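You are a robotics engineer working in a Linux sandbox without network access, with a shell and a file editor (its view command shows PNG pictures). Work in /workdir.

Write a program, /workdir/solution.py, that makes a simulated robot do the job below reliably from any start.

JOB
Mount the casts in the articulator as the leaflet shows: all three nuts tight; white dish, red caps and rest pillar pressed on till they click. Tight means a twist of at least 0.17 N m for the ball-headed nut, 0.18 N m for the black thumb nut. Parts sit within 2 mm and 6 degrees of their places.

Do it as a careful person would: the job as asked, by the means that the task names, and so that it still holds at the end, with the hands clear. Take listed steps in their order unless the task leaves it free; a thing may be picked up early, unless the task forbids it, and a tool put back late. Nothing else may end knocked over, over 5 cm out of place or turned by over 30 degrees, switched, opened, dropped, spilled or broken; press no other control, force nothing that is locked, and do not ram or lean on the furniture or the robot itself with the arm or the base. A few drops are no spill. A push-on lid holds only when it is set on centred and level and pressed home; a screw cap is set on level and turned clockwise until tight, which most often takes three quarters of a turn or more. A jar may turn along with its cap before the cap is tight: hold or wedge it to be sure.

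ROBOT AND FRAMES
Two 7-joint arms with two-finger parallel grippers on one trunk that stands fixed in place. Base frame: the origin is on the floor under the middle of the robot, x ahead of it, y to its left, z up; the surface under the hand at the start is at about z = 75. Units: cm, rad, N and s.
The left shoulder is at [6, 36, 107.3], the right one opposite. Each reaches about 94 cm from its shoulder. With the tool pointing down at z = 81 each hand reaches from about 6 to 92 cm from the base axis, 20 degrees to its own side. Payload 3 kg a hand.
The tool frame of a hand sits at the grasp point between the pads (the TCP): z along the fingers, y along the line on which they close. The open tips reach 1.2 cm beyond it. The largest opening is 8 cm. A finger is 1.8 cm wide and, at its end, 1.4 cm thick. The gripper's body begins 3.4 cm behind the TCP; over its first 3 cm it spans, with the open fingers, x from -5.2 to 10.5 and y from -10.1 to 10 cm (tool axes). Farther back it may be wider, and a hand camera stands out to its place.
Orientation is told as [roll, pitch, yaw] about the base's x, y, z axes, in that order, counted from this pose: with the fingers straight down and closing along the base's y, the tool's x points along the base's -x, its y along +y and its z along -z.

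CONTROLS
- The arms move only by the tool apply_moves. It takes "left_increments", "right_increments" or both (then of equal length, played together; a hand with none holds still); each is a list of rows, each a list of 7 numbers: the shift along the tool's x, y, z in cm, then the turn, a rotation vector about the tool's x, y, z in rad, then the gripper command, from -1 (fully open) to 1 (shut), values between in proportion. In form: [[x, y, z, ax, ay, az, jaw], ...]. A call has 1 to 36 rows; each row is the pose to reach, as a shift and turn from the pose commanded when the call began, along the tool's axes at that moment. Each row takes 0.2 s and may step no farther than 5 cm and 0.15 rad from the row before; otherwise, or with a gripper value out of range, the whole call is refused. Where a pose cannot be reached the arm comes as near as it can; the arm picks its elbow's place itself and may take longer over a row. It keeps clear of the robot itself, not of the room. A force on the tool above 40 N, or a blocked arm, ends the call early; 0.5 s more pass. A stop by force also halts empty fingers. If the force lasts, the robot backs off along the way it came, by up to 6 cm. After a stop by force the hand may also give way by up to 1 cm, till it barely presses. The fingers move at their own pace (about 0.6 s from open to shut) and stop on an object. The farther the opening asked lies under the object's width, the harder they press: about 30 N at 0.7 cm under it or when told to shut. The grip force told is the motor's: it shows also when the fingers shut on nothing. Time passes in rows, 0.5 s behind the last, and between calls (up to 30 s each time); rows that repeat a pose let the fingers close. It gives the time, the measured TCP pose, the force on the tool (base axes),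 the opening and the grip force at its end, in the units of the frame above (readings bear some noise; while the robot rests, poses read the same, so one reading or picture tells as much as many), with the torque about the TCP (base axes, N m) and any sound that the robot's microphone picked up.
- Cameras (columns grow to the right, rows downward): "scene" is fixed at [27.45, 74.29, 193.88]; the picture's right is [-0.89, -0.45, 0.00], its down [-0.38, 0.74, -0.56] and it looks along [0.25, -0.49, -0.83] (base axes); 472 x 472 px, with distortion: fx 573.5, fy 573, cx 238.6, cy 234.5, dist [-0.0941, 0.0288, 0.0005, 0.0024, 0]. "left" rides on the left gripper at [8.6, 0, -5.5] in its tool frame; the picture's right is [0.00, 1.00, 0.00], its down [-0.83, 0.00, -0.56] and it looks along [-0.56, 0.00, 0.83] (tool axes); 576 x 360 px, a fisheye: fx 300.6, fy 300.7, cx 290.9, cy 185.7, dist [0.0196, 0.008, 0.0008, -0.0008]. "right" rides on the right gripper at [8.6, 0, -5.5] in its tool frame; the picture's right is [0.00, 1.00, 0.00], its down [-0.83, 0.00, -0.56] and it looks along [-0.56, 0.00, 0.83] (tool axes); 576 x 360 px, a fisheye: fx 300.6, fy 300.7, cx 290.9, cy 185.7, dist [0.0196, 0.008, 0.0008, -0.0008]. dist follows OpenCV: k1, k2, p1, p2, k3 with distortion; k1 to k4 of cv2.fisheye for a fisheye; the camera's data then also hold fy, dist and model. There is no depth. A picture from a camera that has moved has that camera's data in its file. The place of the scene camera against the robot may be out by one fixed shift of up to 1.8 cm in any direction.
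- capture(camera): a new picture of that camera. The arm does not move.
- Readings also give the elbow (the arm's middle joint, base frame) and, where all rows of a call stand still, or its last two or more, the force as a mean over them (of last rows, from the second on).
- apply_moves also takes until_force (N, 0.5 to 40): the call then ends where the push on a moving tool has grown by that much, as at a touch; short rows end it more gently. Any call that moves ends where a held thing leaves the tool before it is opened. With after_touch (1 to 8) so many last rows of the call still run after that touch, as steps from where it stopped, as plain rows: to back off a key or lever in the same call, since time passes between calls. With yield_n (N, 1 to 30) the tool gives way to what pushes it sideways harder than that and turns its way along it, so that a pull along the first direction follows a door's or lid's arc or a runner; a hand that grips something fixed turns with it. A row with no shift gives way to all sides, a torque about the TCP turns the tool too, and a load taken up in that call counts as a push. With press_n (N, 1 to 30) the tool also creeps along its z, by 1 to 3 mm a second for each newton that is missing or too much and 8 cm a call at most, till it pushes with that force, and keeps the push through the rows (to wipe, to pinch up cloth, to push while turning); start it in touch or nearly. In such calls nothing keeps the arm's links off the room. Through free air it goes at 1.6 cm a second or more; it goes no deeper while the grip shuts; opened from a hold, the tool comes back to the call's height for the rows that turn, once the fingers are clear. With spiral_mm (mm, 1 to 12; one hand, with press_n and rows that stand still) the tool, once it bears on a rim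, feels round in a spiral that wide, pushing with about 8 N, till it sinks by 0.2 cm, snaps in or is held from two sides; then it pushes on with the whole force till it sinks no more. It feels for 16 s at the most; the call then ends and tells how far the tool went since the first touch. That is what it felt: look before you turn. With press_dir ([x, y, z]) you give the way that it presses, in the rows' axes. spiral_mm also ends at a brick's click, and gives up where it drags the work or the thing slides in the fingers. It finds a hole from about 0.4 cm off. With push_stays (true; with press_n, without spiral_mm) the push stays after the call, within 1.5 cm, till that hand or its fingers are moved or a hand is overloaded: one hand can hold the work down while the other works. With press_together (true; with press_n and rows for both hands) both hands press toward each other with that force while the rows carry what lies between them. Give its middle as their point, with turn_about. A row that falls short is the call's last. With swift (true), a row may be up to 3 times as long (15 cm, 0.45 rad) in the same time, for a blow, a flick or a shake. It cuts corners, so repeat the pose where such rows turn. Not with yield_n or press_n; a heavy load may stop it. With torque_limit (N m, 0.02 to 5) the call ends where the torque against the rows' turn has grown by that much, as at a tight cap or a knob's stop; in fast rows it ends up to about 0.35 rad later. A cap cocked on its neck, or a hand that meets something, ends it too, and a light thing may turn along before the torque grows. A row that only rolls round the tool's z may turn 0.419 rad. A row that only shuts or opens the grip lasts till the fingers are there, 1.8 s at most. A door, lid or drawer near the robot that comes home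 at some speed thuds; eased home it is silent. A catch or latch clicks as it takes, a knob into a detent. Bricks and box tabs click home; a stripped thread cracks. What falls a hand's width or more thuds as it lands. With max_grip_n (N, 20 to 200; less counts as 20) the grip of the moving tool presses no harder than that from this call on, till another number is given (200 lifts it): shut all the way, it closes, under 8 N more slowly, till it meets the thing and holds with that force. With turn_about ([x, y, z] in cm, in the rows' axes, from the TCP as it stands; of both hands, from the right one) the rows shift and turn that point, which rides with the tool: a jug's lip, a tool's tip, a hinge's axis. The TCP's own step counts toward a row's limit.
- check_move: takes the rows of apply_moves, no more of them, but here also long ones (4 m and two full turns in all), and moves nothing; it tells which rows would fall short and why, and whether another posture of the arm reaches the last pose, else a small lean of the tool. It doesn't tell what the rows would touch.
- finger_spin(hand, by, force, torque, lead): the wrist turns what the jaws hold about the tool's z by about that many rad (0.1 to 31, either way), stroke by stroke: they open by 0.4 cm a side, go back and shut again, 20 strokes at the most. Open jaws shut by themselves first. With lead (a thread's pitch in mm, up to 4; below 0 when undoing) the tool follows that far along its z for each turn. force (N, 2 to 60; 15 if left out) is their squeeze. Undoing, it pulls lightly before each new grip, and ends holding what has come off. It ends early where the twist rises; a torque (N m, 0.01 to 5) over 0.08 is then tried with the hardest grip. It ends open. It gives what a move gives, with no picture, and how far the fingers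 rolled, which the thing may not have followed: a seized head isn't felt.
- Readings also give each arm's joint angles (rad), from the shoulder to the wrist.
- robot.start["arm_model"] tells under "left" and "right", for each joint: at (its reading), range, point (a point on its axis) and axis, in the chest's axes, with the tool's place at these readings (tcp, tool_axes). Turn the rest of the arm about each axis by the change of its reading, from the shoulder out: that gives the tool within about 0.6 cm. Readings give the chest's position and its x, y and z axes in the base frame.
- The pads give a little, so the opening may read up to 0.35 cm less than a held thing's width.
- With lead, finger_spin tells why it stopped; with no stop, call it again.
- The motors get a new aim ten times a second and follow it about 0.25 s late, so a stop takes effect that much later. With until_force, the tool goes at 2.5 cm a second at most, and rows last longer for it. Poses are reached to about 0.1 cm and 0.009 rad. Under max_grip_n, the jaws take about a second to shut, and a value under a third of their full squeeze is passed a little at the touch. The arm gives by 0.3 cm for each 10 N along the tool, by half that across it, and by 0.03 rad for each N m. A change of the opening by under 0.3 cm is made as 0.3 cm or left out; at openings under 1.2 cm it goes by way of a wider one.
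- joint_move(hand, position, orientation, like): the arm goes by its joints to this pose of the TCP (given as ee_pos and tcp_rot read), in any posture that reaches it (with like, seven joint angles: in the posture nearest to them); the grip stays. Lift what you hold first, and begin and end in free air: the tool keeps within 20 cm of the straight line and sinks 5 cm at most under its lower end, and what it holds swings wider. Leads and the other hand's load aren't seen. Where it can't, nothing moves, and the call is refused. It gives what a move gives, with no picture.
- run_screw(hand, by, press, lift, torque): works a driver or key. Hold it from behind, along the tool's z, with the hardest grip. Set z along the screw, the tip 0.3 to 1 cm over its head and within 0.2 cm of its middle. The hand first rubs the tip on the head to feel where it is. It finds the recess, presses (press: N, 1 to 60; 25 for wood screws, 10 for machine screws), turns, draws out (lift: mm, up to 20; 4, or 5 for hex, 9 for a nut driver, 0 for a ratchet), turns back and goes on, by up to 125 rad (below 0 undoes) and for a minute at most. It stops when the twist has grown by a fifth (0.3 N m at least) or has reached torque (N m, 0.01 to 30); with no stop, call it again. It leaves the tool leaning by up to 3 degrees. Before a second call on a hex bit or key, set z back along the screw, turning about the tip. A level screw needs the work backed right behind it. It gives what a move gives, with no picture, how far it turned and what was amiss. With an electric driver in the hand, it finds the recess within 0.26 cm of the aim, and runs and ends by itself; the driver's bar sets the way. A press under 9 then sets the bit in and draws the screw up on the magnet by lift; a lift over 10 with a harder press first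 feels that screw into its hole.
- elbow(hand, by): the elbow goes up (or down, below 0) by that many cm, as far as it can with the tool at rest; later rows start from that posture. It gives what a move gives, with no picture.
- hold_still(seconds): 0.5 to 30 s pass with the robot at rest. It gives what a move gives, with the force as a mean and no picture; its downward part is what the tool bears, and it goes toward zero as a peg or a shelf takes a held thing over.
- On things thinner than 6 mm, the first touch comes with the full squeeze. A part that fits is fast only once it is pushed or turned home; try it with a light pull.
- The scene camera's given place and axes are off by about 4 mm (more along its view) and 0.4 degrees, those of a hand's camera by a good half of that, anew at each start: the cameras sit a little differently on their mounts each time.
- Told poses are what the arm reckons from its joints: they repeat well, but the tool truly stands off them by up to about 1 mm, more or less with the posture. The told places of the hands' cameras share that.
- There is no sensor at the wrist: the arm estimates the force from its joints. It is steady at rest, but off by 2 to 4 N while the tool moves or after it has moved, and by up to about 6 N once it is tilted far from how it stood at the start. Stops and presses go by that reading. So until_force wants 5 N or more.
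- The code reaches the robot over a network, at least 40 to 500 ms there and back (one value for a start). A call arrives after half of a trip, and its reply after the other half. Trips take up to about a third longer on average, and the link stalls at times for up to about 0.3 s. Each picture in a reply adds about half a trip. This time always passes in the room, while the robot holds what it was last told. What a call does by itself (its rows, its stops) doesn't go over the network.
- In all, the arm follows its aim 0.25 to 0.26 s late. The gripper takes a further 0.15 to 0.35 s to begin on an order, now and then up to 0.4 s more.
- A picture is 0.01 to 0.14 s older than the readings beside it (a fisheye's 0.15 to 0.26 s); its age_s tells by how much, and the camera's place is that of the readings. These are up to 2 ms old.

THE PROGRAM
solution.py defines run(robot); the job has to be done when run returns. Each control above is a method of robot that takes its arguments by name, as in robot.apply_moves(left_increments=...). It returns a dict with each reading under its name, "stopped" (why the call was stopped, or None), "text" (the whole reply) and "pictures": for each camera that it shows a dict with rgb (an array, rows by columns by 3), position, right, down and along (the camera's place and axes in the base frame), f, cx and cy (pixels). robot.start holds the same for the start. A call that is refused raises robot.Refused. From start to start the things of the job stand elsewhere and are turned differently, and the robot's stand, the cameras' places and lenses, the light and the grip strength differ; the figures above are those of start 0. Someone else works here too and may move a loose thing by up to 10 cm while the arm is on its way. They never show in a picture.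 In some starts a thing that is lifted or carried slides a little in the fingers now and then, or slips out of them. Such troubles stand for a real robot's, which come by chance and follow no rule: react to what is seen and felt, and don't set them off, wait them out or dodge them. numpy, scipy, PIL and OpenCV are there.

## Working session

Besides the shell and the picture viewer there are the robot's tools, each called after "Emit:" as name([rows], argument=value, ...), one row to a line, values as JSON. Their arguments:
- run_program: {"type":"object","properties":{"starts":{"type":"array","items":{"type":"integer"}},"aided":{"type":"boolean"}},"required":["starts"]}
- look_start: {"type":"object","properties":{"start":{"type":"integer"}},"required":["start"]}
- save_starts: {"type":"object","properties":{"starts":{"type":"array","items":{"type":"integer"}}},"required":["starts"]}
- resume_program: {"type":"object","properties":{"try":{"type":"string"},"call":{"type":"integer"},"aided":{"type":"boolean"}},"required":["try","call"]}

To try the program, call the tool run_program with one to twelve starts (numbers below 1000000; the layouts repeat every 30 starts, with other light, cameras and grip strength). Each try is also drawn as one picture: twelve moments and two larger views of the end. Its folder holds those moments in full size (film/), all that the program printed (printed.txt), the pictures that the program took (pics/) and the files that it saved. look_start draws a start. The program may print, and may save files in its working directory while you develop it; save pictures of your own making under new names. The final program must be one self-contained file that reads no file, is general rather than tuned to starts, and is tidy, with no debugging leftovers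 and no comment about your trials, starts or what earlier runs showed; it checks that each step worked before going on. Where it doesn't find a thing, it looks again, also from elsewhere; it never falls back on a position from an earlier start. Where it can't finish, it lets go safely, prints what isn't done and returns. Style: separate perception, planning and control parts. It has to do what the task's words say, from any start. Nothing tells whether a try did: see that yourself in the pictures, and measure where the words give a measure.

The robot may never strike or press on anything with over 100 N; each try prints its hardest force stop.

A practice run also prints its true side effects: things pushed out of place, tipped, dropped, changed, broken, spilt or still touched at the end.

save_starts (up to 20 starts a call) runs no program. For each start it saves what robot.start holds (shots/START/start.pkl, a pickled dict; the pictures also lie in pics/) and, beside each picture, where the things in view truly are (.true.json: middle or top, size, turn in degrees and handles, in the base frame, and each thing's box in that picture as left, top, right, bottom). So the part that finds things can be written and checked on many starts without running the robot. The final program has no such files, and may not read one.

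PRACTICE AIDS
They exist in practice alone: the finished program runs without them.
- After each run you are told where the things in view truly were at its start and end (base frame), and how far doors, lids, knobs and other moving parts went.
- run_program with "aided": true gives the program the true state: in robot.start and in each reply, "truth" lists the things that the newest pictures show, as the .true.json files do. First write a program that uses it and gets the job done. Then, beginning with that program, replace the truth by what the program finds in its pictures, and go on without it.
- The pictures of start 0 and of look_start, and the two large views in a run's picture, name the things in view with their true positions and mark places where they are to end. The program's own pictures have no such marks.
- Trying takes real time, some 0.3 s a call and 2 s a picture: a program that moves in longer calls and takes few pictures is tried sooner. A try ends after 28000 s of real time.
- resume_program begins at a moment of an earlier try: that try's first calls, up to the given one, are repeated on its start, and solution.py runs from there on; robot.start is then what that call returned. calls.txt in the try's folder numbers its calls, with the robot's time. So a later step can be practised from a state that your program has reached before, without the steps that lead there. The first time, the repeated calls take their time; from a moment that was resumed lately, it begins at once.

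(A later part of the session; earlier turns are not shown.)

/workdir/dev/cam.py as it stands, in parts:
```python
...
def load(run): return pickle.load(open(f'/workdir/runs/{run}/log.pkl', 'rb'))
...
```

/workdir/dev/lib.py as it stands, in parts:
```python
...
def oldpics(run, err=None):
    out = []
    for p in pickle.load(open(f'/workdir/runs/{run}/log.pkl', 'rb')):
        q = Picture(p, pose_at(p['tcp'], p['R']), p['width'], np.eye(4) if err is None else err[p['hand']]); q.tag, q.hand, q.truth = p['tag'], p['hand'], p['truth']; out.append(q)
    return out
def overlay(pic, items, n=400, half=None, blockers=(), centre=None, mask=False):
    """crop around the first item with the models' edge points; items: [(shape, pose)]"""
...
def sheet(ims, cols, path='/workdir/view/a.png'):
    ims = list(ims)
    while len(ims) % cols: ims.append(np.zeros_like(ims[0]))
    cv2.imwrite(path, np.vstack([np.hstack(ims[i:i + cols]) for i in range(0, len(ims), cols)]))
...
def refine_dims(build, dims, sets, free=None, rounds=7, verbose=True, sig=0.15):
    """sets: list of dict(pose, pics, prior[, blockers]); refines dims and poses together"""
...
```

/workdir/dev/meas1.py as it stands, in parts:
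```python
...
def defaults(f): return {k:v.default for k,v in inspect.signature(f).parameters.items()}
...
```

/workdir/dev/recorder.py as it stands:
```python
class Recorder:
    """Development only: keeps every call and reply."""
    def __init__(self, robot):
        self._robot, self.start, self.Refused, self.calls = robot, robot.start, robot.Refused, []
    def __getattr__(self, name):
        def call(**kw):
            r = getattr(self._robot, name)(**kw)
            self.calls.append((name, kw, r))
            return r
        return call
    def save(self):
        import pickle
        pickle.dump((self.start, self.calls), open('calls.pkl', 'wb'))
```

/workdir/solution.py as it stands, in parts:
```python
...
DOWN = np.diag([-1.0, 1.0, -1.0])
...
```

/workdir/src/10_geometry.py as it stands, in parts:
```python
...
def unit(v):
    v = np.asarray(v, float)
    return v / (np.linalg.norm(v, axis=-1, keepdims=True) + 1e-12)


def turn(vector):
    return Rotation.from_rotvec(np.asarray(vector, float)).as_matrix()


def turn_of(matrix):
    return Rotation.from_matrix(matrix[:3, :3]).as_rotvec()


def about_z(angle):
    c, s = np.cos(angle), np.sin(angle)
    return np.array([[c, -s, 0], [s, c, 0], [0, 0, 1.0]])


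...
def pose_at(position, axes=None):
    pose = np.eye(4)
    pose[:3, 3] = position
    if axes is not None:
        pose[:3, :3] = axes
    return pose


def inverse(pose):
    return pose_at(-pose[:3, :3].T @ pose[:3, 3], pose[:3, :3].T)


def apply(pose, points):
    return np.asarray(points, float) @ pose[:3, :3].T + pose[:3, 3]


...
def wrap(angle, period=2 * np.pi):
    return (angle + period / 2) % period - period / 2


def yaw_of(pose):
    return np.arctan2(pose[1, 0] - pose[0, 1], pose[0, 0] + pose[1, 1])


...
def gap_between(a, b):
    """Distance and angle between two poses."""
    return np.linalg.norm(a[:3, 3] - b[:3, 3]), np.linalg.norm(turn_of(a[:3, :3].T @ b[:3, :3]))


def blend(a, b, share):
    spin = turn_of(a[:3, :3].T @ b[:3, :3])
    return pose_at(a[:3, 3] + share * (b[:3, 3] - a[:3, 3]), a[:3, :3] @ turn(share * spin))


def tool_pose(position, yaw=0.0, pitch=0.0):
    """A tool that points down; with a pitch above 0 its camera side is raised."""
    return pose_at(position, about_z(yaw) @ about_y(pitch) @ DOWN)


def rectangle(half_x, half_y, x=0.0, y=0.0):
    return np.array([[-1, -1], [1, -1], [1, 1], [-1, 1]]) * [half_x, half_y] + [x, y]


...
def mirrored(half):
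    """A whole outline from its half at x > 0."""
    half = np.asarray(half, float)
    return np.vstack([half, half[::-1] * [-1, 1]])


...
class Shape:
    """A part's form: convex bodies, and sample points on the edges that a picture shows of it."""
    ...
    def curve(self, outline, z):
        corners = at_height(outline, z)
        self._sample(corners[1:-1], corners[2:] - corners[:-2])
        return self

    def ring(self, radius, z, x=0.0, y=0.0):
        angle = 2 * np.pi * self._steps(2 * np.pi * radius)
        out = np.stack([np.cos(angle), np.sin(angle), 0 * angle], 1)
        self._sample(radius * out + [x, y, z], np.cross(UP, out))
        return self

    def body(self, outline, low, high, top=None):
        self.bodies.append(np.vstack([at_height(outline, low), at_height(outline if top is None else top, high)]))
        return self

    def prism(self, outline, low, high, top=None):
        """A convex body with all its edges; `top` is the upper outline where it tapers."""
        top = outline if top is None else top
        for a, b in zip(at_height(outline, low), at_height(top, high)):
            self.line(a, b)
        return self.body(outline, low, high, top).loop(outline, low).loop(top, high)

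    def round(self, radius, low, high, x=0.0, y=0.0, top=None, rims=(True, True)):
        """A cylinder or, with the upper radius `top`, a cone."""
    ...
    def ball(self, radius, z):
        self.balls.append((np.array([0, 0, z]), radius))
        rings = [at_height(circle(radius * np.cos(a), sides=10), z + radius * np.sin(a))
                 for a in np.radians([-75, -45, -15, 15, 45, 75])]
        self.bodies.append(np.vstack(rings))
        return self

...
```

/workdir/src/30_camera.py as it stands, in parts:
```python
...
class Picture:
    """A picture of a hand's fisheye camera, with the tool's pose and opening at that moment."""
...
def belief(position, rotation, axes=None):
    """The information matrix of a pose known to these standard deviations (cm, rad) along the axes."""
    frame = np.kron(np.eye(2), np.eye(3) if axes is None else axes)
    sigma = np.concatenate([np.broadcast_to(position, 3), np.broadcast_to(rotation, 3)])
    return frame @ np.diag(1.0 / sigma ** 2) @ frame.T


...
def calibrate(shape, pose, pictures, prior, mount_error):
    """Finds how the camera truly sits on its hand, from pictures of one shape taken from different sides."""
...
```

View /workdir/view/a.png

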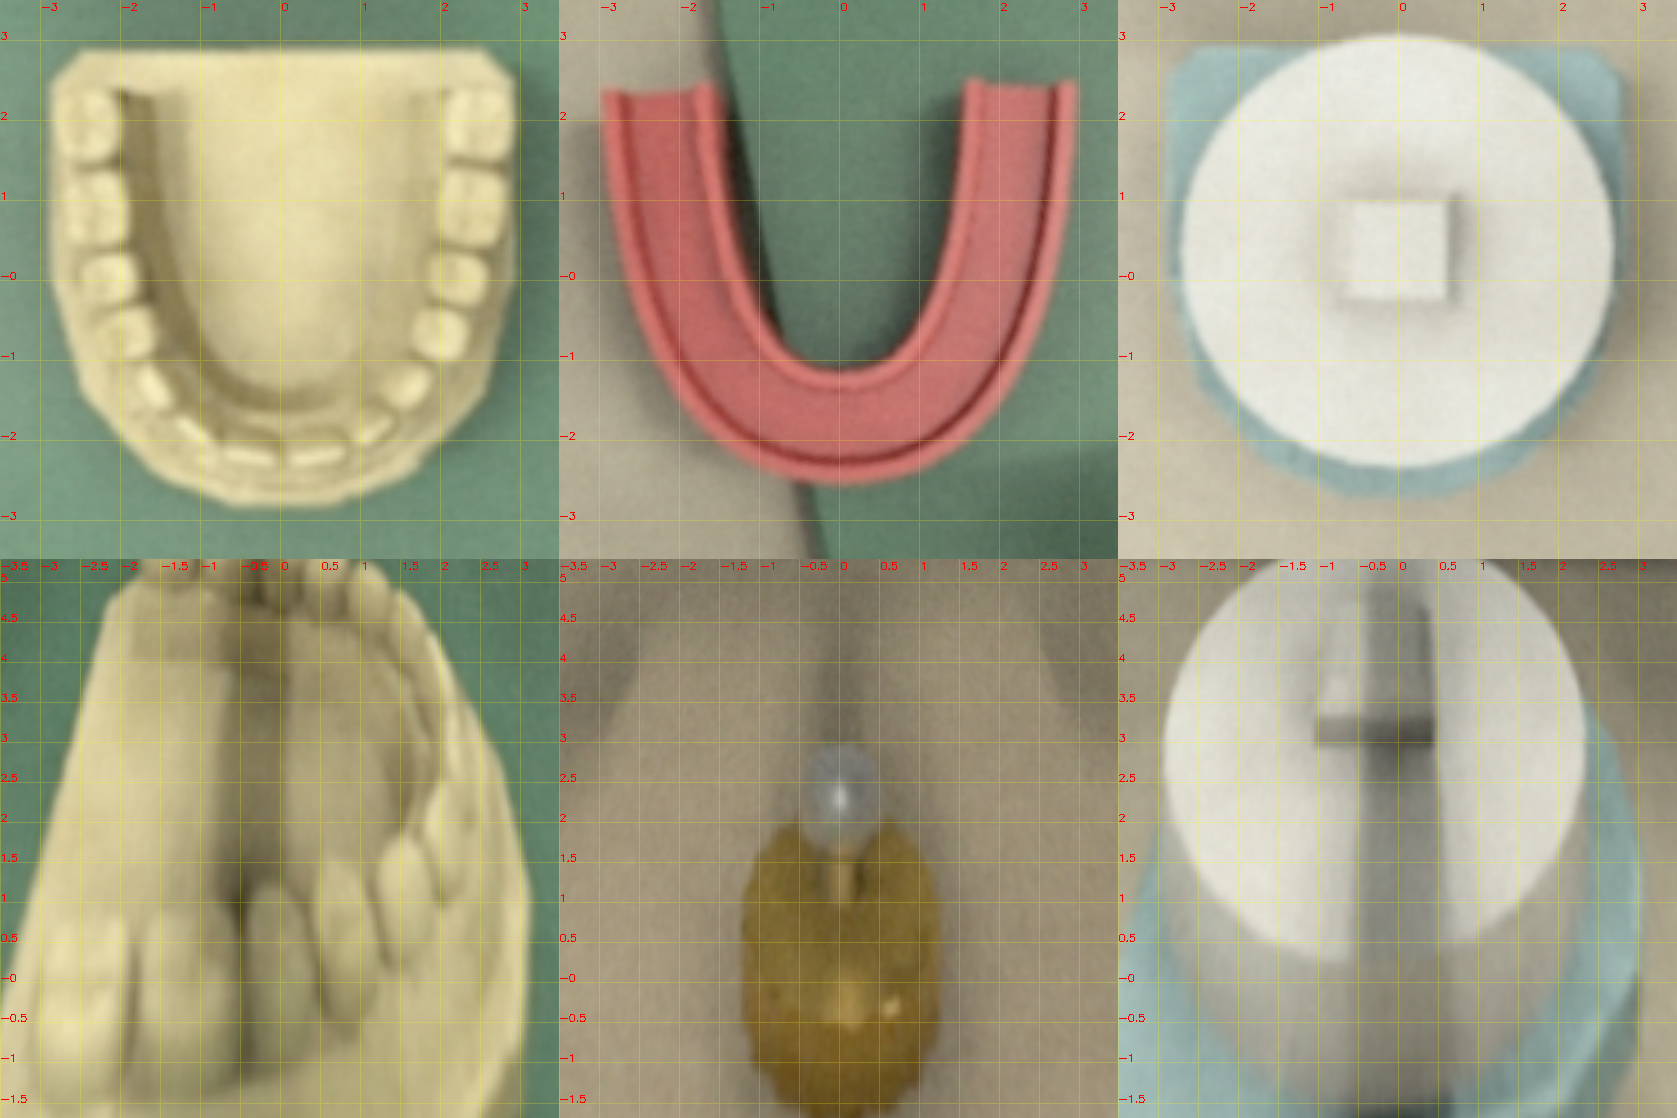

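```bash
cd /workdir/dev; cat > meas3.py <<'E'
from lib import *
from meas1 import defaults
def post(w=0.8,z0=1.5,z1=6.7,r=0.4,h=8.6):
    return Shape().prism(rectangle(w,w),z0,z1).round(r,z1,h)
def brace(l=5.8,w=1.0,t=0.8,sx=4.6,r=0.5):
    return Shape().prism(rectangle(l,w),0,t).ring(r,t,sx).ring(r,t,-sx)
def bplate(r=2.6,t=1.0,kb=.65,kt=.55,h=1.6):
    return Shape().round(r,0,t).prism(rectangle(kb,kb),t,h,rectangle(kt,kt))
def oplate(r=2.6,t=1.0,kb=.7,kt=.55,kh=1.5,sr=.3,h=2.9):
    return Shape().round(r,0,t).prism(rectangle(kb,kb),t,kh,rectangle(kt,kt)).round(sr,kh,h)
def nut(r=1.22,t=1.2,nr=.28,br=.5,bz=2.4):
    return Shape(.12).round(r,0,t).round(nr,t,2.0,rims=(True,False)).ball(br,bz)
def cap(r=1.15,t=1.15,rt=.95,h=1.4):
    return Shape(.12).round(r,0,t,rims=(True,False)).round(r,t,h,top=rt,rims=(False,True))
def thumb(r=1.47,h=1.3,ri=.3):
    return Shape(.12).round(r,0,h).ring(ri,h)
def dish(r=1.4,h=1.4,ri=1.18):
    return Shape(.12).round(r,0,h).ring(ri,h)
def pin(r=.3,z=11.0,R=.7,h=12.6):
    return Shape(.15).round(r,2.8,z,rims=(False,False)).round(R,z,h)
def pillar(r=.7,z=2.8,R=.68,z2=3.3,rt=.5,h=3.6,ri=.42):
    return Shape(.12).round(r,0,z).round(R,z,z2,rims=(False,False)).round(R,z2,h,top=rt,rims=(False,True)).ring(ri,0)
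def outline(d): return mirrored([(d['x1'],d['y1']),(d['x2'],d['y2']),(d['x3'],d['y3']),(d['x4'],d['y4']),(d['x4'],d['y5']),(d['x6'],d['y6'])])
def ycast(x1=.65,y1=-3.15,x2=1.7,y2=-2.7,x3=2.55,y3=-1.7,x4=2.9,y4=-.2,y5=2.15,x6=2.5,y6=2.55,z0=1.2,z1=2.1,r=2.4):
    s=Shape().prism(outline(locals()),z0,z1).round(r,0,z0,rims=(True,False))
    t=np.linspace(0,np.pi/2,7); return s.body(mirrored(np.stack([2.6*np.sin(t)+.01,1.9-4.5*np.cos(t)],1)),z1,3.7)
def bcast(x1=.65,y1=-3.15,x2=1.7,y2=-2.7,x3=2.55,y3=-1.7,x4=2.9,y4=-.2,y5=2.15,x6=2.5,y6=2.55,z0=1.6,z1=2.5,r=2.4,t=3.7,kb=.65,kt=.55,h=4.3):
    return Shape().prism(outline(locals()),z0,z1).round(r,z1,t).prism(rectangle(kb,kb),t,h,rectangle(kt,kt))
def arch(a,b,y0,n,off):
    t=np.linspace(-np.pi/2,np.pi/2,61); c=np.stack([a*np.sign(t)*np.abs(np.sin(t))**1,y0-b*np.abs(np.cos(t))**n],1); d=unit(np.gradient(c,axis=0)); return c+off*d[:,::-1]*[1,-1]
def wax(a=2.25,b=4.3,y0=2.45,n=1.0,w=.71,wi=.49,h=1.1):
    s=Shape(); o,i=arch(a,b,y0,n,w),arch(a,b,y0,n,-w)
    for c in (o,i): s.curve(c,0).curve(c,h)
    s.curve(arch(a,b,y0,n,wi),h).curve(arch(a,b,y0,n,-wi),h)
    for k in range(0,60,4): s.body(np.array([o[k],o[k+4],i[k+4],i[k]]),0,h)
    return s
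if __name__=='__main__':
    errs=pickle.load(open('errs.pkl','rb')); P={r:oldpics(r,errs[r]) for r in errs}; ims=[]
    for f,name,off,fix in ((post,'square post',0,[]),(brace,'cross brace',0,[]),(bplate,'blue mounting plate',0,[]),(oplate,'orange mounting plate',0,[]),(nut,'ball-headed nut',0,[]),(cap,'red joint cap',0,[]),(thumb,'black thumb nut',0,[]),(dish,'white incisal dish',0,[]),(pin,'incisal pin',0,[]),(ycast,'yellow mounted cast',.3,['y6']),(bcast,'blue mounted cast',.3,['y6']),(wax,'red wax bite',0,['y0'])):
        sets=[]
        for r in P:
            for t in pickle.load(open(f'../runs/{r}/things.pkl','rb')):
                pics=[p for p in P[r] if p.tag[0]==name and np.allclose(p.tag[1],t['centre'])]
                if t['name']==name and pics and t['tilt']<2:
                    sets.append(dict(pose=pose_at([*t['centre'][:2],t['foot_top_z'][0]],about_z(t['yaw']*DEG))@pose_at([0,off,0]),pics=pics,prior=belief([1,1,.001],[1e-4,1e-4,.03]),t=t))
        dims=defaults(f); dims=refine_dims(f,dims,sets,[k for k in dims if k not in fix],rounds=9)
        print('    ',[(apply(s['pose'],[0,-off,0])[:2]-s['t']['centre'][:2]).round(2).tolist() for s in sets])
        ims.append(overlay(sets[0]['pics'][0],[(f(**dims),sets[0]['pose'])],400))
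    sheet(ims,4)
E
time python3 meas3.py
```

```text
post {'w': 0.799, 'z0': 1.44, 'z1': 6.804, 'r': 0.388, 'h': 8.488} 0.46
     [[0.03, -0.02], [0.07, -0.02], [0.02, -0.05], [-0.04, -0.13]]
brace {'l': 5.834, 'w': 1.0, 't': 0.736, 'sx': 4.614, 'r': 0.546} 0.53
     [[0.02, -0.02], [-0.04, -0.11]]
bplate {'r': 2.6, 't': 1.0, 'kb': 0.65, 'kt': 0.55, 'h': 1.6} nan
     []
numpy/_core/fromnumeric.py:3860: RuntimeWarning: Mean of empty slice.
  return _methods._mean(a, axis=axis, dtype=dtype,
numpy/_core/_methods.py:144: RuntimeWarning: invalid value encountered in scalar divide
  ret = ret.dtype.type(ret / rcount)
Traceback (most recent call last):
  File "/workdir/dev/meas3.py", line 48, in <module>
    ims.append(overlay(sets[0]['pics'][0],[(f(**dims),sets[0]['pose'])],400))
                       ~~~~^^^
IndexError: list index out of range

real	0m1.526s
user	0m1.172s
sys	0m0.477s
```

View /workdir/view/a.png

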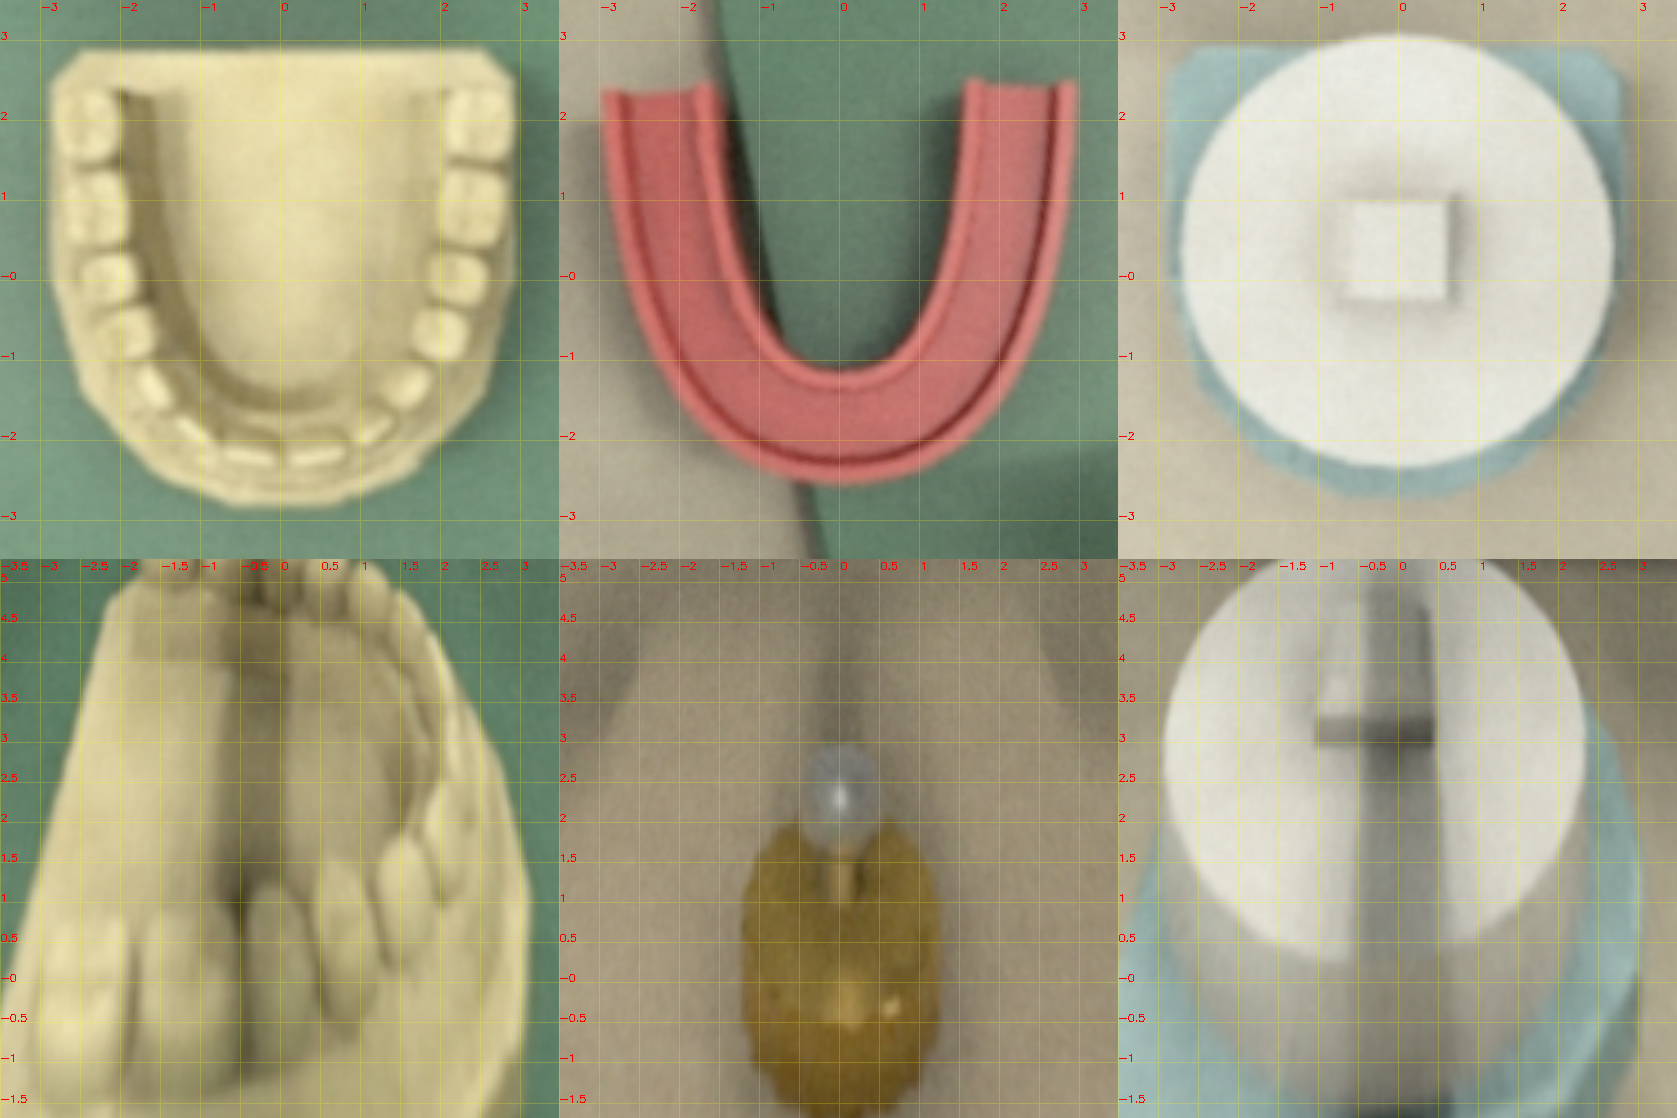

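```bash
cd /workdir/dev; sed -i "s/(bplate,'blue mounting plate',0,\[\]),//" meas3.py; python3 meas3.py; python3 -c "
import cv2; im=cv2.imread('../view/a.png'); cv2.imwrite('../view/a.png',cv2.resize(im,None,fx=.8,fy=.8,interpolation=cv2.INTER_AREA))"
```

```text
post {'w': 0.799, 'z0': 1.44, 'z1': 6.804, 'r': 0.388, 'h': 8.488} 0.46
     [[0.03, -0.02], [0.07, -0.02], [0.02, -0.05], [-0.04, -0.13]]
brace {'l': 5.834, 'w': 1.0, 't': 0.736, 'sx': 4.614, 'r': 0.546} 0.53
     [[0.02, -0.02], [-0.04, -0.11]]
oplate {'r': 2.592, 't': 0.958, 'kb': 0.701, 'kt': 0.529, 'kh': 1.636, 'sr': 0.292, 'h': 2.799} 0.49
     [[0.01, 0.05], [-0.09, -0.1]]
nut {'r': 1.219, 't': 1.024, 'nr': 0.29, 'br': 0.526, 'bz': 2.357} 0.49
     [[-0.03, -0.01], [0.04, -0.02], [-0.1, -0.1]]
cap {'r': 1.111, 't': 1.09, 'rt': 0.91, 'h': 1.41} 0.6
     [[0.03, 0.09], [0.0, -0.03]]
thumb {'r': 1.475, 'h': 1.245, 'ri': 0.314} 0.52
     [[-0.01, -0.01], [0.05, -0.1]]
dish {'r': 1.406, 'h': 1.366, 'ri': 1.243} 0.64
     [[-0.02, -0.01], [0.02, -0.06]]
pin {'r': 0.331, 'z': 11.098, 'R': 0.679, 'h': 12.476} 0.57
     [[-0.03, -0.0], [0.02, -0.03]]
ycast {'x1': 0.598, 'y1': -3.209, 'x2': 1.622, 'y2': -2.8, 'x3': 2.52, 'y3': -1.797, 'x4': 2.928, 'y4': -0.335, 'y5': 2.168, 'x6': 2.461, 'y6': 2.55, 'z0': 1.274, 'z1': 2.11, 'r': 2.529} 0.64
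     [[-0.01, -0.0], [0.04, -0.08]]
bcast {'x1': 0.596, 'y1': -3.113, 'x2': 1.595, 'y2': -2.716, 'x3': 2.516, 'y3': -1.66, 'x4': 2.882, 'y4': -0.019, 'y5': 2.232, 'x6': 2.534, 'y6': 2.55, 'z0': 1.576, 'z1': 2.434, 'r': 2.5, 't': 3.75, 'kb': 0.725, 'kt': 0.542, 'h': 4.351} 0.38
     [[-0.03, 0.05]]
wax {'a': 2.256, 'b': 5.017, 'y0': 2.45, 'n': 0.679, 'w': 0.683, 'wi': 0.478, 'h': 1.093} 0.49
     [[-0.72, 0.19], [0.55, 0.32]]
```

View /workdir/view/a.png

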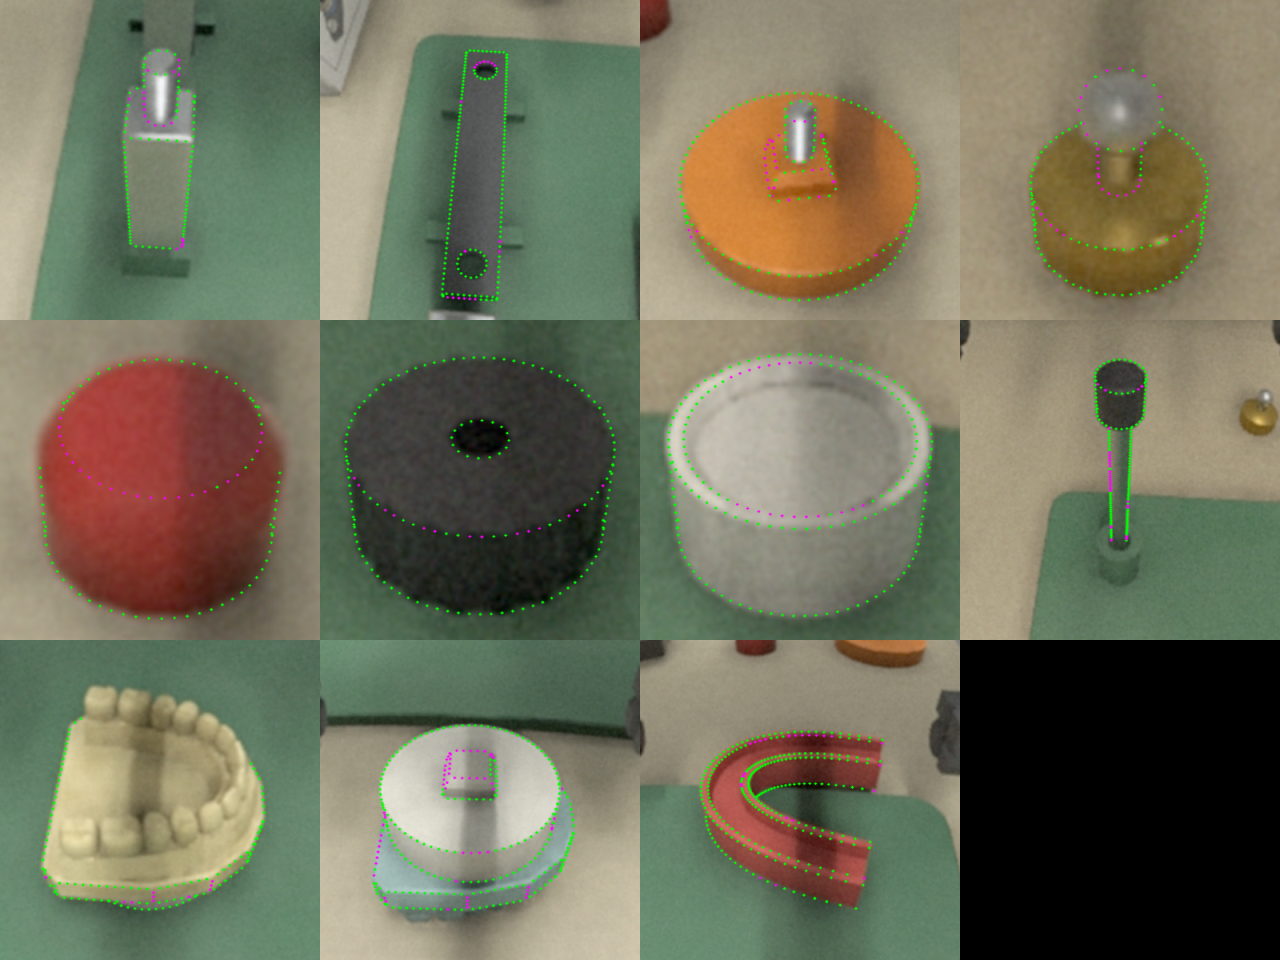

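```bash
cd /workdir
cat > src/60_arm.py <<'E'
# =============================================================================
# Control: one arm
# =============================================================================

class Setback(Exception):
    """A step did not go as planned; it may be tried again after a new look."""


class Arm:
    """One arm with its gripper and camera. Poses are those of the tool in the base frame."""

    def __init__(self, robot, name):
        self.robot, self.name = robot, name
        self.side = 1 if name == 'left' else -1
        self.kinematics = Kinematics(robot.start, name)
        self.mount_error = np.eye(4)
        self.jaw = -1.0
        self.reply = robot.start

    def _reading(self, key):
        return self.reply[f'{self.name}_{key}']

    @property
    def pose(self):
        return pose_at(self._reading('ee_pos'), Rotation.from_euler('xyz', self._reading('tcp_rot')).as_matrix() @ DOWN)

    @property
    def opening(self):
        return self._reading('gripper_width')

    @property
    def force(self):
        return np.array(self._reading('force'))

    @property
    def joints(self):
        return np.array(self._reading('joint angles'))

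    def call(self, control, **arguments):
        self.reply = getattr(self.robot, control)(**arguments)
        return self.reply

    def rows(self, poses, **options):
        """Runs through poses that are given as seen from the present one. Returns why it stopped, if it did."""
        here = self.pose
        rows = [[*map(float, local[:3, 3]), *map(float, turn_of(local)), float(self.jaw)]
                for local in (inverse(here) @ pose for pose in poses)]
        return self.call('apply_moves', **{f'{self.name}_increments': rows}, **options)['stopped']

    def follow(self, goals, step=4.0, spin=0.14, rest=0, **options):
        """Goes in straight lines through the goals. Returns why it stopped early, if it did."""
        poses, last = [], self.pose
        for goal in goals:
            distance, angle = gap_between(last, goal)
            count = max(1, int(np.ceil(max(distance / step, angle / spin))))
            poses += [blend(last, goal, (k + 1) / count) for k in range(count)]
            last = goal
        poses += [last] * rest
        for first in range(0, len(poses), 36):
            batch = poses[first:first + 36]
            distance, angle = gap_between(self.pose, batch[0])
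            if distance > 4.9 or angle > 0.149:
                return self.follow(poses[first:], 0.7 * step, 0.7 * spin, **options) if first else 'out of step'
            stopped = self.rows(batch, **options)
            if stopped:
                return stopped
            distance, angle = gap_between(self.pose, batch[-1])
            if distance > 0.8 or angle > 0.06:
                return 'fell short'
        return None

    def picture(self):
        reply = self.robot.capture(camera=self.name)
        return Picture(reply['pictures'][self.name], self.pose, self.opening, self.mount_error)


E
cat > src/50_kinematics.py <<'E'
# =============================================================================
# Planning: reach of an arm
# =============================================================================

class Kinematics:
    """The arm's joints, and the elbow-up posture in which it reaches a pose."""

    def __init__(self, start, name):
        model = start['arm_model'][name]
        chest = pose_at(start['chest position'], np.array(start['chest axes']).T)
        self.home = np.array(model['at'])
        self.limits = np.array(model['range'])
        self.pivots = apply(chest, model['point'])
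        self.axes = unit(np.array(model['axis']) @ chest[:3, :3].T)
        self.tool = chest @ pose_at(model['tcp'], Rotation.from_matrix(np.array(model['tool_axes']).T).as_matrix())
        self.shoulder = self.pivots[0]

    def forward(self, joints):
        """The tool's pose, and a point and the direction of each joint's axis."""
        spins = turn(self.axes * (joints - self.home)[:, None])
        axes, shift = np.eye(3), np.zeros(3)
        pivots, directions = np.empty((7, 3)), np.empty((7, 3))
        for k in range(7):
            pivots[k], directions[k] = axes @ self.pivots[k] + shift, axes @ self.axes[k]
            axes = axes @ spins[k]
            shift = pivots[k] - axes @ self.pivots[k]
        return pose_at(shift, axes) @ self.tool, pivots, directions

    def posture(self, pose):
        """Joint angles for the pose with the upper arm in a vertical plane, or None."""
        behind = apply(pose, [0, 0, -21.0]) - self.shoulder
        if np.linalg.norm(behind) > 81:
            return None
        bearing = np.arctan2(behind[1], behind[0])
        joints = np.array([bearing * np.sign(self.axes[0, 2]), 0.4, 0.0, 1.8, 0.0, 0.95, 0.0])
        tool, _, directions = self.forward(joints)
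        twist = yaw_of(pose[:3, :3] @ tool[:3, :3].T) * np.sign(directions[6, 2])
        joints[6] = self.limits[6].mean() + wrap(twist - self.limits[6].mean())
        free = [0, 1, 3, 4, 5, 6]
        for _ in range(25):
            tool, pivots, directions = self.forward(joints)
            error = np.concatenate([(pose[:3, 3] - tool[:3, 3]) / 40, turn_of(pose[:3, :3] @ tool[:3, :3].T)])
            if np.linalg.norm(error) < 2e-3:
                return joints
            jacobian = np.hstack([np.cross(directions, tool[:3, 3] - pivots) / 40, directions])[free].T
            step = np.linalg.solve(jacobian.T @ jacobian + 1e-4 * np.eye(6), jacobian.T @ error)
            joints[free] += step * min(1.0, 0.6 / np.abs(step).max())
            joints[3] = max(joints[3], 0.55)
        return None


E
cat > dev/build.sh <<'E'
#!/bin/bash
# build.sh [dev files...]: concatenates src/*.py and the given dev files into solution.py
cd /workdir; cat src/*.py "$@" > solution.py; python3 -m py_compile solution.py && wc -l solution.py
E
chmod +x dev/build.sh; cat > dev/x_survey.py <<'E'

def run(robot):
    robot = Recorder(robot)
    try:
        arms = [Arm(robot, 'left'), Arm(robot, 'right')]
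        for arm in arms:
            arm.follow([tool_pose([39, 34 * arm.side, 106], 0, 0.25)], rest=1)
        for arm in arms:
            for x, y in ((39, 34), (65, 34), (65, 11), (39, 11)):
                s = arm.follow([tool_pose([x, y * arm.side, 106], 0, 0.25)], rest=2)
                if s: print(arm.name, x, y, s)
                arm.picture()
            arm.follow([tool_pose([39, 34 * arm.side, 106], 0, 0.25)])
    finally:
        robot.save()
E
dev/build.sh dev/recorder.py dev/x_survey.py; cd dev; python3 - <<'E'
from lib import *
import time
start,calls=pickle.load(open('../runs/007_start1/calls.pkl','rb'))
for n in ('left','right'):
    K=Kinematics(start,n); r=calls[-3][2]
    t,p,d=K.forward(np.array(r[n+'_joint angles'])); print(t[:3,3].round(2),r[n+'_ee_pos'],p[3].round(1),r[n+'_elbow'])
    t0=time.time()
    for pos,yaw,pitch in (([60,0,80],0,0),([75,5,80],0,0),([80,0,80],0,0),([94,37,77],0,-.5),([28,-10,77],1,0),([28,-32,77],0,.8),([50,-10,77],3,0.8)):
        q=K.posture(tool_pose(pos,yaw,pitch)); print(pos,None if q is None else q.round(2))
    print(time.time()-t0)
E
```

```text
612 solution.py
[ 45.06  30.05 100.03] [45.06, 29.98, 100.0] [  5.2  50.1 136.8] [5.3, 50.2, 136.7]
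[60, 0, 80] [ 0.59  0.69  0.    1.81 -0.    0.64  0.59]
[75, 5, 80] [ 0.42  1.01  0.    1.2  -0.    0.93  0.42]
[80, 0, 80] None
[94, 37, 77] None
[28, -10, 77] [ 1.12  0.49  0.    2.33 -0.    0.33  2.12]
[28, -32, 77] [1.08 1.27 0.   0.86 0.69 1.49 0.85]
[50, -10, 77] [ 0.84  0.7   0.    1.94 -1.88  0.51 -0.69]
0.012163639068603516
[46.73 -8.64 76.44] [46.7, -8.6, 76.42] [ 15.6 -13.5 129. ] [15.61, -13.51, 128.99]
[60, 0, 80] [ 0.59  0.69  0.    1.81 -0.    0.64  0.59]
[75, 5, 80] [ 0.54  1.32  0.    0.62 -0.    1.2   0.54]
[80, 0, 80] None
[94, 37, 77] None
[28, -10, 77] [ 0.87  0.25  0.    2.86 -0.    0.03 -0.13]
[28, -32, 77] [0.12 0.32 0.   2.69 0.11 0.93 0.02]
[50, -10, 77] [ 0.61  0.49  0.    2.33 -2.09  0.6  -0.38]
0.008152246475219727
```

Emit:
run_program(starts=[30,31,32,33,34,35], aided=true)

```text
start 30: the program ran to its end; ended at 26 s after 20 calls; force stops 0; side effects: none; picture: runs/008_start30/film.png
truly, at the start (base frame, cm): lower articulator frame middle [72.7, 3.7, 76.5], turned -85.0 degrees; square post middle [81.3, 41.7, 80.2], turned -83.0 degrees; square post middle [82.1, 35.2, 80.2], turned -83.0 degrees; cross brace middle [83.0, 27.3, 77.0], turned -83.0 degrees; blue mounting plate middle [61.1, 31.7, 76.6], turned 30.0 degrees; yellow mounted cast middle [72.7, 31.6, 77.6], turned -83.0 degrees; red wax bite middle [58.9, 5.8, 75.5], turned -149.0 degrees; blue mounted cast middle [54.8, 17.7, 77.7], turned -80.0 degrees; orange mounting plate middle [58.6, 39.4, 77.2], turned -74.0 degrees; upper articulator frame middle [71.9, -16.4, 77.6], turned 91.0 degrees; incisal pin middle [82.5, -30.5, 82.1], turned -90.0 degrees; ball-headed nut middle [53.0, -21.9, 76.4], turned 112.0 degrees; ball-headed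 nut middle [63.4, -32.1, 77.2], turned -71.0 degrees; black thumb nut middle [59.8, -23.1, 76.4], turned 75.0 degrees; white incisal dish middle [55.0, -31.2, 76.5], turned 64.0 degrees; red joint cap middle [87.3, -29.6, 76.1], turned 87.0 degrees
truly, at the end (base frame, cm): lower articulator frame middle [72.7, 3.7, 76.5], turned -85.0 degrees; square post middle [81.3, 41.7, 80.2], turned -83.0 degrees; square post middle [82.1, 35.2, 80.2], turned -83.0 degrees; cross brace middle [83.0, 27.3, 77.0], turned -83.0 degrees; blue mounting plate middle [61.1, 31.7, 76.6], turned 30.0 degrees; yellow mounted cast middle [72.7, 31.6, 77.6], turned -83.0 degrees; red wax bite middle [58.9, 5.8, 75.5], turned -149.0 degrees; blue mounted cast middle [54.8, 17.7, 77.7], turned -80.0 degrees; orange mounting plate middle [58.6, 39.4, 77.2], turned -74.0 degrees; upper articulator frame middle [71.9, -16.4, 77.6], turned 91.0 degrees; incisal pin middle [82.5, -30.5, 82.1], turned -90.0 degrees; ball-headed nut middle [53.0, -21.9, 76.4], turned 112.0 degrees; ball-headed nut middle [63.4, -32.1, 77.2], turned -71.0 degrees; black thumb nut middle [59.8, -23.1, 76.4], turned 75.0 degrees; white incisal dish middle [55.0, -31.2, 76.5], turned 64.0 degrees; red joint cap middle [87.3, -29.6, 76.1], turned 87.0 degrees

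start 31: the program ran to its end; ended at 25 s after 20 calls; force stops 0; side effects: none; picture: runs/008_start31/film.png
truly, at the start (base frame, cm): lower articulator frame middle [52.3, -11.8, 76.5], turned -81.0 degrees; square post middle [55.3, 21.2, 80.2], turned -89.0 degrees; square post middle [55.4, 14.7, 80.2], turned -89.0 degrees; cross brace middle [55.4, 6.7, 77.0], turned -89.0 degrees; blue mounting plate middle [74.9, 20.7, 75.8], turned 100.0 degrees; yellow mounted cast middle [45.7, 12.1, 77.6], turned -89.0 degrees; red wax bite middle [32.6, 16.0, 76.3], turned -106.0 degrees; blue mounted cast middle [29.0, -7.9, 77.1], turned 29.0 degrees; orange mounting plate middle [54.1, 31.6, 76.4], turned 93.0 degrees; upper articulator frame middle [53.3, -32.3, 77.4], turned -105.0 degrees; incisal pin middle [57.5, -50.5, 82.1], turned -90.0 degrees; ball-headed nut middle [37.1, -48.3, 77.2], turned -1.0 degrees; ball-headed nut middle [39.1, -10.9, 76.4], turned 62.0 degrees; black thumb nut middle [44.1, -63.8, 75.6], turned -80.0 degrees; white incisal dish middle [32.6, -19.9, 75.7], turned -92.0 degrees; red joint cap middle [32.9, -52.0, 76.5], turned 128.0 degrees
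truly, at the end (base frame, cm): lower articulator frame middle [52.3, -11.8, 76.5], turned -81.0 degrees; square post middle [55.3, 21.2, 80.2], turned -89.0 degrees; square post middle [55.4, 14.7, 80.2], turned -89.0 degrees; cross brace middle [55.4, 6.7, 77.0], turned -89.0 degrees; blue mounting plate middle [74.9, 20.7, 75.8], turned 100.0 degrees; yellow mounted cast middle [45.7, 12.1, 77.6], turned -89.0 degrees; red wax bite middle [32.6, 16.0, 76.3], turned -106.0 degrees; blue mounted cast middle [29.0, -7.9, 77.1], turned 29.0 degrees; orange mounting plate middle [54.1, 31.6, 76.4], turned 93.0 degrees; upper articulator frame middle [53.3, -32.3, 77.4], turned -105.0 degrees; incisal pin middle [57.5, -50.5, 82.1], turned -90.0 degrees; ball-headed nut middle [37.1, -48.3, 77.2], turned -1.0 degrees; ball-headed nut middle [39.1, -10.9, 76.4], turned 62.0 degrees; black thumb nut middle [44.1, -63.8, 75.6], turned -80.0 degrees; white incisal dish middle [32.6, -19.9, 75.7], turned -92.0 degrees; red joint cap middle [32.9, -52.0, 76.5], turned 128.0 degrees

start 32: the program ran to its end; ended at 25 s after 20 calls; force stops 0; side effects: none; picture: runs/008_start32/film.png
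truly, at the start (base frame, cm): lower articulator frame middle [67.6, 7.6, 76.5], turned -78.0 degrees; square post middle [70.4, 41.7, 80.2], turned -90.0 degrees; square post middle [70.3, 35.2, 80.2], turned -90.0 degrees; cross brace middle [70.2, 27.2, 77.0], turned -90.0 degrees; blue mounting plate middle [74.2, 52.2, 75.8], turned 67.0 degrees; yellow mounted cast middle [60.5, 32.8, 77.6], turned -90.0 degrees; red wax bite middle [56.9, 23.6, 76.3], turned 17.0 degrees; blue mounted cast middle [89.9, 39.2, 77.1], turned -2.0 degrees; orange mounting plate middle [44.2, 10.3, 76.4], turned -62.0 degrees; upper articulator frame middle [62.3, -12.9, 77.7], turned -100.0 degrees; incisal pin middle [72.5, -30.5, 82.1], turned -90.0 degrees; ball-headed nut middle [54.9, -38.7, 76.4], turned 153.0 degrees; ball-headed nut middle [46.7, -7.6, 77.2], turned -16.0 degrees; black thumb nut middle [54.2, 12.7, 75.6], turned 148.0 degrees; white incisal dish middle [46.1, 1.6, 75.7], turned 31.0 degrees; red joint cap middle [75.4, -10.8, 76.5], turned 70.0 degrees
truly, at the end (base frame, cm): lower articulator frame middle [67.6, 7.6, 76.5], turned -78.0 degrees; square post middle [70.4, 41.7, 80.2], turned -90.0 degrees; square post middle [70.3, 35.2, 80.2], turned -90.0 degrees; cross brace middle [70.2, 27.2, 77.0], turned -90.0 degrees; blue mounting plate middle [74.2, 52.2, 75.8], turned 67.0 degrees; yellow mounted cast middle [60.5, 32.8, 77.6], turned -90.0 degrees; red wax bite middle [56.9, 23.6, 76.3], turned 17.0 degrees; blue mounted cast middle [89.9, 39.2, 77.1], turned -2.0 degrees; orange mounting plate middle [44.2, 10.3, 76.4], turned -62.0 degrees; upper articulator frame middle [62.3, -12.9, 77.7], turned -100.0 degrees; incisal pin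 middle [72.5, -30.5, 82.1], turned -90.0 degrees; ball-headed nut middle [54.9, -38.7, 76.4], turned 153.0 degrees; ball-headed nut middle [46.7, -7.6, 77.2], turned -16.0 degrees; black thumb nut middle [54.2, 12.7, 75.6], turned 148.0 degrees; white incisal dish middle [46.1, 1.6, 75.7], turned 31.0 degrees; red joint cap middle [75.4, -10.8, 76.5], turned 70.0 degrees

start 33: the program ran to its end; ended at 27 s after 20 calls; force stops 0; side effects: none; picture: runs/008_start33/film.png
truly, at the start (base frame, cm): lower articulator frame middle [64.6, 8.6, 76.5], turned -80.0 degrees; square post middle [72.5, 43.0, 80.2], turned -90.0 degrees; square post middle [72.5, 36.5, 80.2], turned -90.0 degrees; cross brace middle [72.5, 28.5, 77.0], turned -90.0 degrees; blue mounting plate middle [89.9, 38.7, 75.8], turned -175.0 degrees; yellow mounted cast middle [62.7, 34.0, 77.6], turned -90.0 degrees; red wax bite middle [49.6, 21.0, 76.3], turned 80.0 degrees; blue mounted cast middle [58.1, 55.1, 77.1], turned -88.0 degrees; orange mounting plate middle [45.1, 6.8, 76.4], turned 11.0 degrees; upper articulator frame middle [68.9, -15.1, 77.6], turned -111.0 degrees; incisal pin middle [72.5, -30.5, 82.1], turned -90.0 degrees; ball-headed nut middle [64.0, -41.7, 76.4], turned 77.0 degrees; ball-headed nut middle [83.1, -30.1, 76.4], turned -70.0 degrees; black thumb nut middle [52.6, -24.2, 76.4], turned 101.0 degrees; white incisal dish middle [56.8, -33.0, 76.5], turned 5.0 degrees; red joint cap middle [52.0, 7.8, 75.7], turned -88.0 degrees
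truly, at the end (base frame, cm): lower articulator frame middle [64.6, 8.6, 76.5], turned -80.0 degrees; square post middle [72.5, 43.0, 80.2], turned -90.0 degrees; square post middle [72.5, 36.5, 80.2], turned -90.0 degrees; cross brace middle [72.5, 28.5, 77.0], turned -90.0 degrees; blue mounting plate middle [89.9, 38.7, 75.8], turned -175.0 degrees; yellow mounted cast middle [62.7, 34.0, 77.6], turned -90.0 degrees; red wax bite middle [49.6, 21.0, 76.3], turned 80.0 degrees; blue mounted cast middle [58.1, 55.1, 77.1], turned -88.0 degrees; orange mounting plate middle [45.1, 6.8, 76.4], turned 11.0 degrees; upper articulator frame middle [68.9, -15.1, 77.6], turned -111.0 degrees; incisal pin middle [72.5, -30.5, 82.1], turned -90.0 degrees; ball-headed nut middle [64.0, -41.7, 76.4], turned 77.0 degrees; ball-headed nut middle [83.1, -30.1, 76.4], turned -70.0 degrees; black thumb nut middle [52.6, -24.2, 76.4], turned 101.0 degrees; white incisal dish middle [56.8, -33.0, 76.5], turned 5.0 degrees; red joint cap middle [52.0, 7.8, 75.7], turned -88.0 degrees

start 34: the program ran to its end; ended at 30 s after 20 calls; force stops 0; side effects: none; picture: runs/008_start34/film.png
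truly, at the start (base frame, cm): lower articulator frame middle [77.2, 7.5, 76.5], turned -92.0 degrees; square post middle [82.5, 43.0, 80.2], turned -90.0 degrees; square post middle [82.5, 36.5, 80.2], turned -90.0 degrees; cross brace middle [82.5, 28.5, 77.0], turned -90.0 degrees; blue mounting plate middle [71.6, 52.5, 75.8], turned -55.0 degrees; yellow mounted cast middle [72.7, 34.0, 77.6], turned -90.0 degrees; red wax bite middle [55.7, 25.9, 76.3], turned -21.0 degrees; blue mounted cast middle [93.1, 46.9, 77.1], turned 77.0 degrees; orange mounting plate middle [63.3, 10.6, 76.4], turned 36.0 degrees; upper articulator frame middle [77.5, -18.2, 77.5], turned 90.0 degrees; incisal pin middle [82.0, -30.2, 82.1], turned -90.0 degrees; ball-headed nut middle [61.9, -31.2, 77.2], turned 82.0 degrees; ball-headed nut middle [62.2, -41.5, 76.4], turned 65.0 degrees; black thumb nut middle [53.6, -30.1, 76.2], turned -111.0 degrees; white incisal dish middle [55.1, 15.5, 75.7], turned 2.0 degrees; red joint cap middle [57.4, 0.7, 75.7], turned -35.0 degrees
truly, at the end (base frame, cm): lower articulator frame middle [77.2, 7.5, 76.5], turned -92.0 degrees; square post middle [82.5, 43.0, 80.2], turned -90.0 degrees; square post middle [82.5, 36.5, 80.2], turned -90.0 degrees; cross brace middle [82.5, 28.5, 77.0], turned -90.0 degrees; blue mounting plate middle [71.6, 52.5, 75.8], turned -55.0 degrees; yellow mounted cast middle [72.7, 34.0, 77.6], turned -90.0 degrees; red wax bite middle [55.7, 25.9, 76.3], turned -21.0 degrees; blue mounted cast middle [93.1, 46.9, 77.1], turned 77.0 degrees; orange mounting plate middle [63.3, 10.6, 76.4], turned 36.0 degrees; upper articulator frame middle [77.5, -18.2, 77.5], turned 90.0 degrees; incisal pin middle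 [82.0, -30.2, 82.1], turned -90.0 degrees; ball-headed nut middle [61.9, -31.2, 77.2], turned 82.0 degrees; ball-headed nut middle [62.2, -41.5, 76.4], turned 65.0 degrees; black thumb nut middle [53.6, -30.1, 76.2], turned -111.0 degrees; white incisal dish middle [55.1, 15.5, 75.7], turned 2.0 degrees; red joint cap middle [57.4, 0.7, 75.7], turned -35.0 degrees

start 35: the program ran to its end; ended at 24 s after 20 calls; force stops 0; side effects: none; picture: runs/008_start35/film.png
truly, at the start (base frame, cm): lower articulator frame middle [56.0, 1.1, 76.5], turned -103.0 degrees; square post middle [62.5, 38.0, 80.2], turned -90.0 degrees; square post middle [62.5, 31.5, 80.2], turned -90.0 degrees; cross brace middle [62.5, 23.5, 77.0], turned -90.0 degrees; blue mounting plate middle [34.7, 35.9, 76.6], turned 45.0 degrees; yellow mounted cast middle [52.7, 29.0, 77.6], turned -90.0 degrees; red wax bite middle [40.4, 21.2, 76.3], turned 126.0 degrees; blue mounted cast middle [36.2, 9.6, 77.1], turned 60.0 degrees; orange mounting plate middle [37.5, -2.7, 76.4], turned -99.0 degrees; upper articulator frame middle [68.9, -26.8, 76.7], turned 89.0 degrees; incisal pin middle [62.5, -35.5, 82.1], turned -90.0 degrees; ball-headed nut middle [39.2, -43.4, 76.4], turned 117.0 degrees; ball-headed nut middle [67.1, -46.9, 76.4], turned -5.0 degrees; black thumb nut middle [45.7, -23.6, 76.4], turned 164.0 degrees; white incisal dish middle [33.1, -26.3, 75.7], turned 26.0 degrees; red joint cap middle [70.0, -16.3, 75.7], turned 48.0 degrees
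truly, at the end (base frame, cm): lower articulator frame middle [56.0, 1.1, 76.5], turned -103.0 degrees; square post middle [62.5, 38.0, 80.2], turned -90.0 degrees; square post middle [62.5, 31.5, 80.2], turned -90.0 degrees; cross brace middle [62.5, 23.5, 77.0], turned -90.0 degrees; blue mounting plate middle [34.7, 35.9, 76.6], turned 45.0 degrees; yellow mounted cast middle [52.7, 29.0, 77.6], turned -90.0 degrees; red wax bite middle [40.4, 21.2, 76.3], turned 126.0 degrees; blue mounted cast middle [36.2, 9.6, 77.1], turned 60.0 degrees; orange mounting plate middle [37.5, -2.7, 76.4], turned -99.0 degrees; upper articulator frame middle [68.9, -26.8, 76.7], turned 89.0 degrees; incisal pin middle [62.5, -35.5, 82.1], turned -90.0 degrees; ball-headed nut middle [39.2, -43.4, 76.4], turned 117.0 degrees; ball-headed nut middle [67.1, -46.9, 76.4], turned -5.0 degrees; black thumb nut middle [45.7, -23.6, 76.4], turned 164.0 degrees; white incisal dish middle [33.1, -26.3, 75.7], turned 26.0 degrees; red joint cap middle [70.0, -16.3, 75.7], turned 48.0 degrees
```

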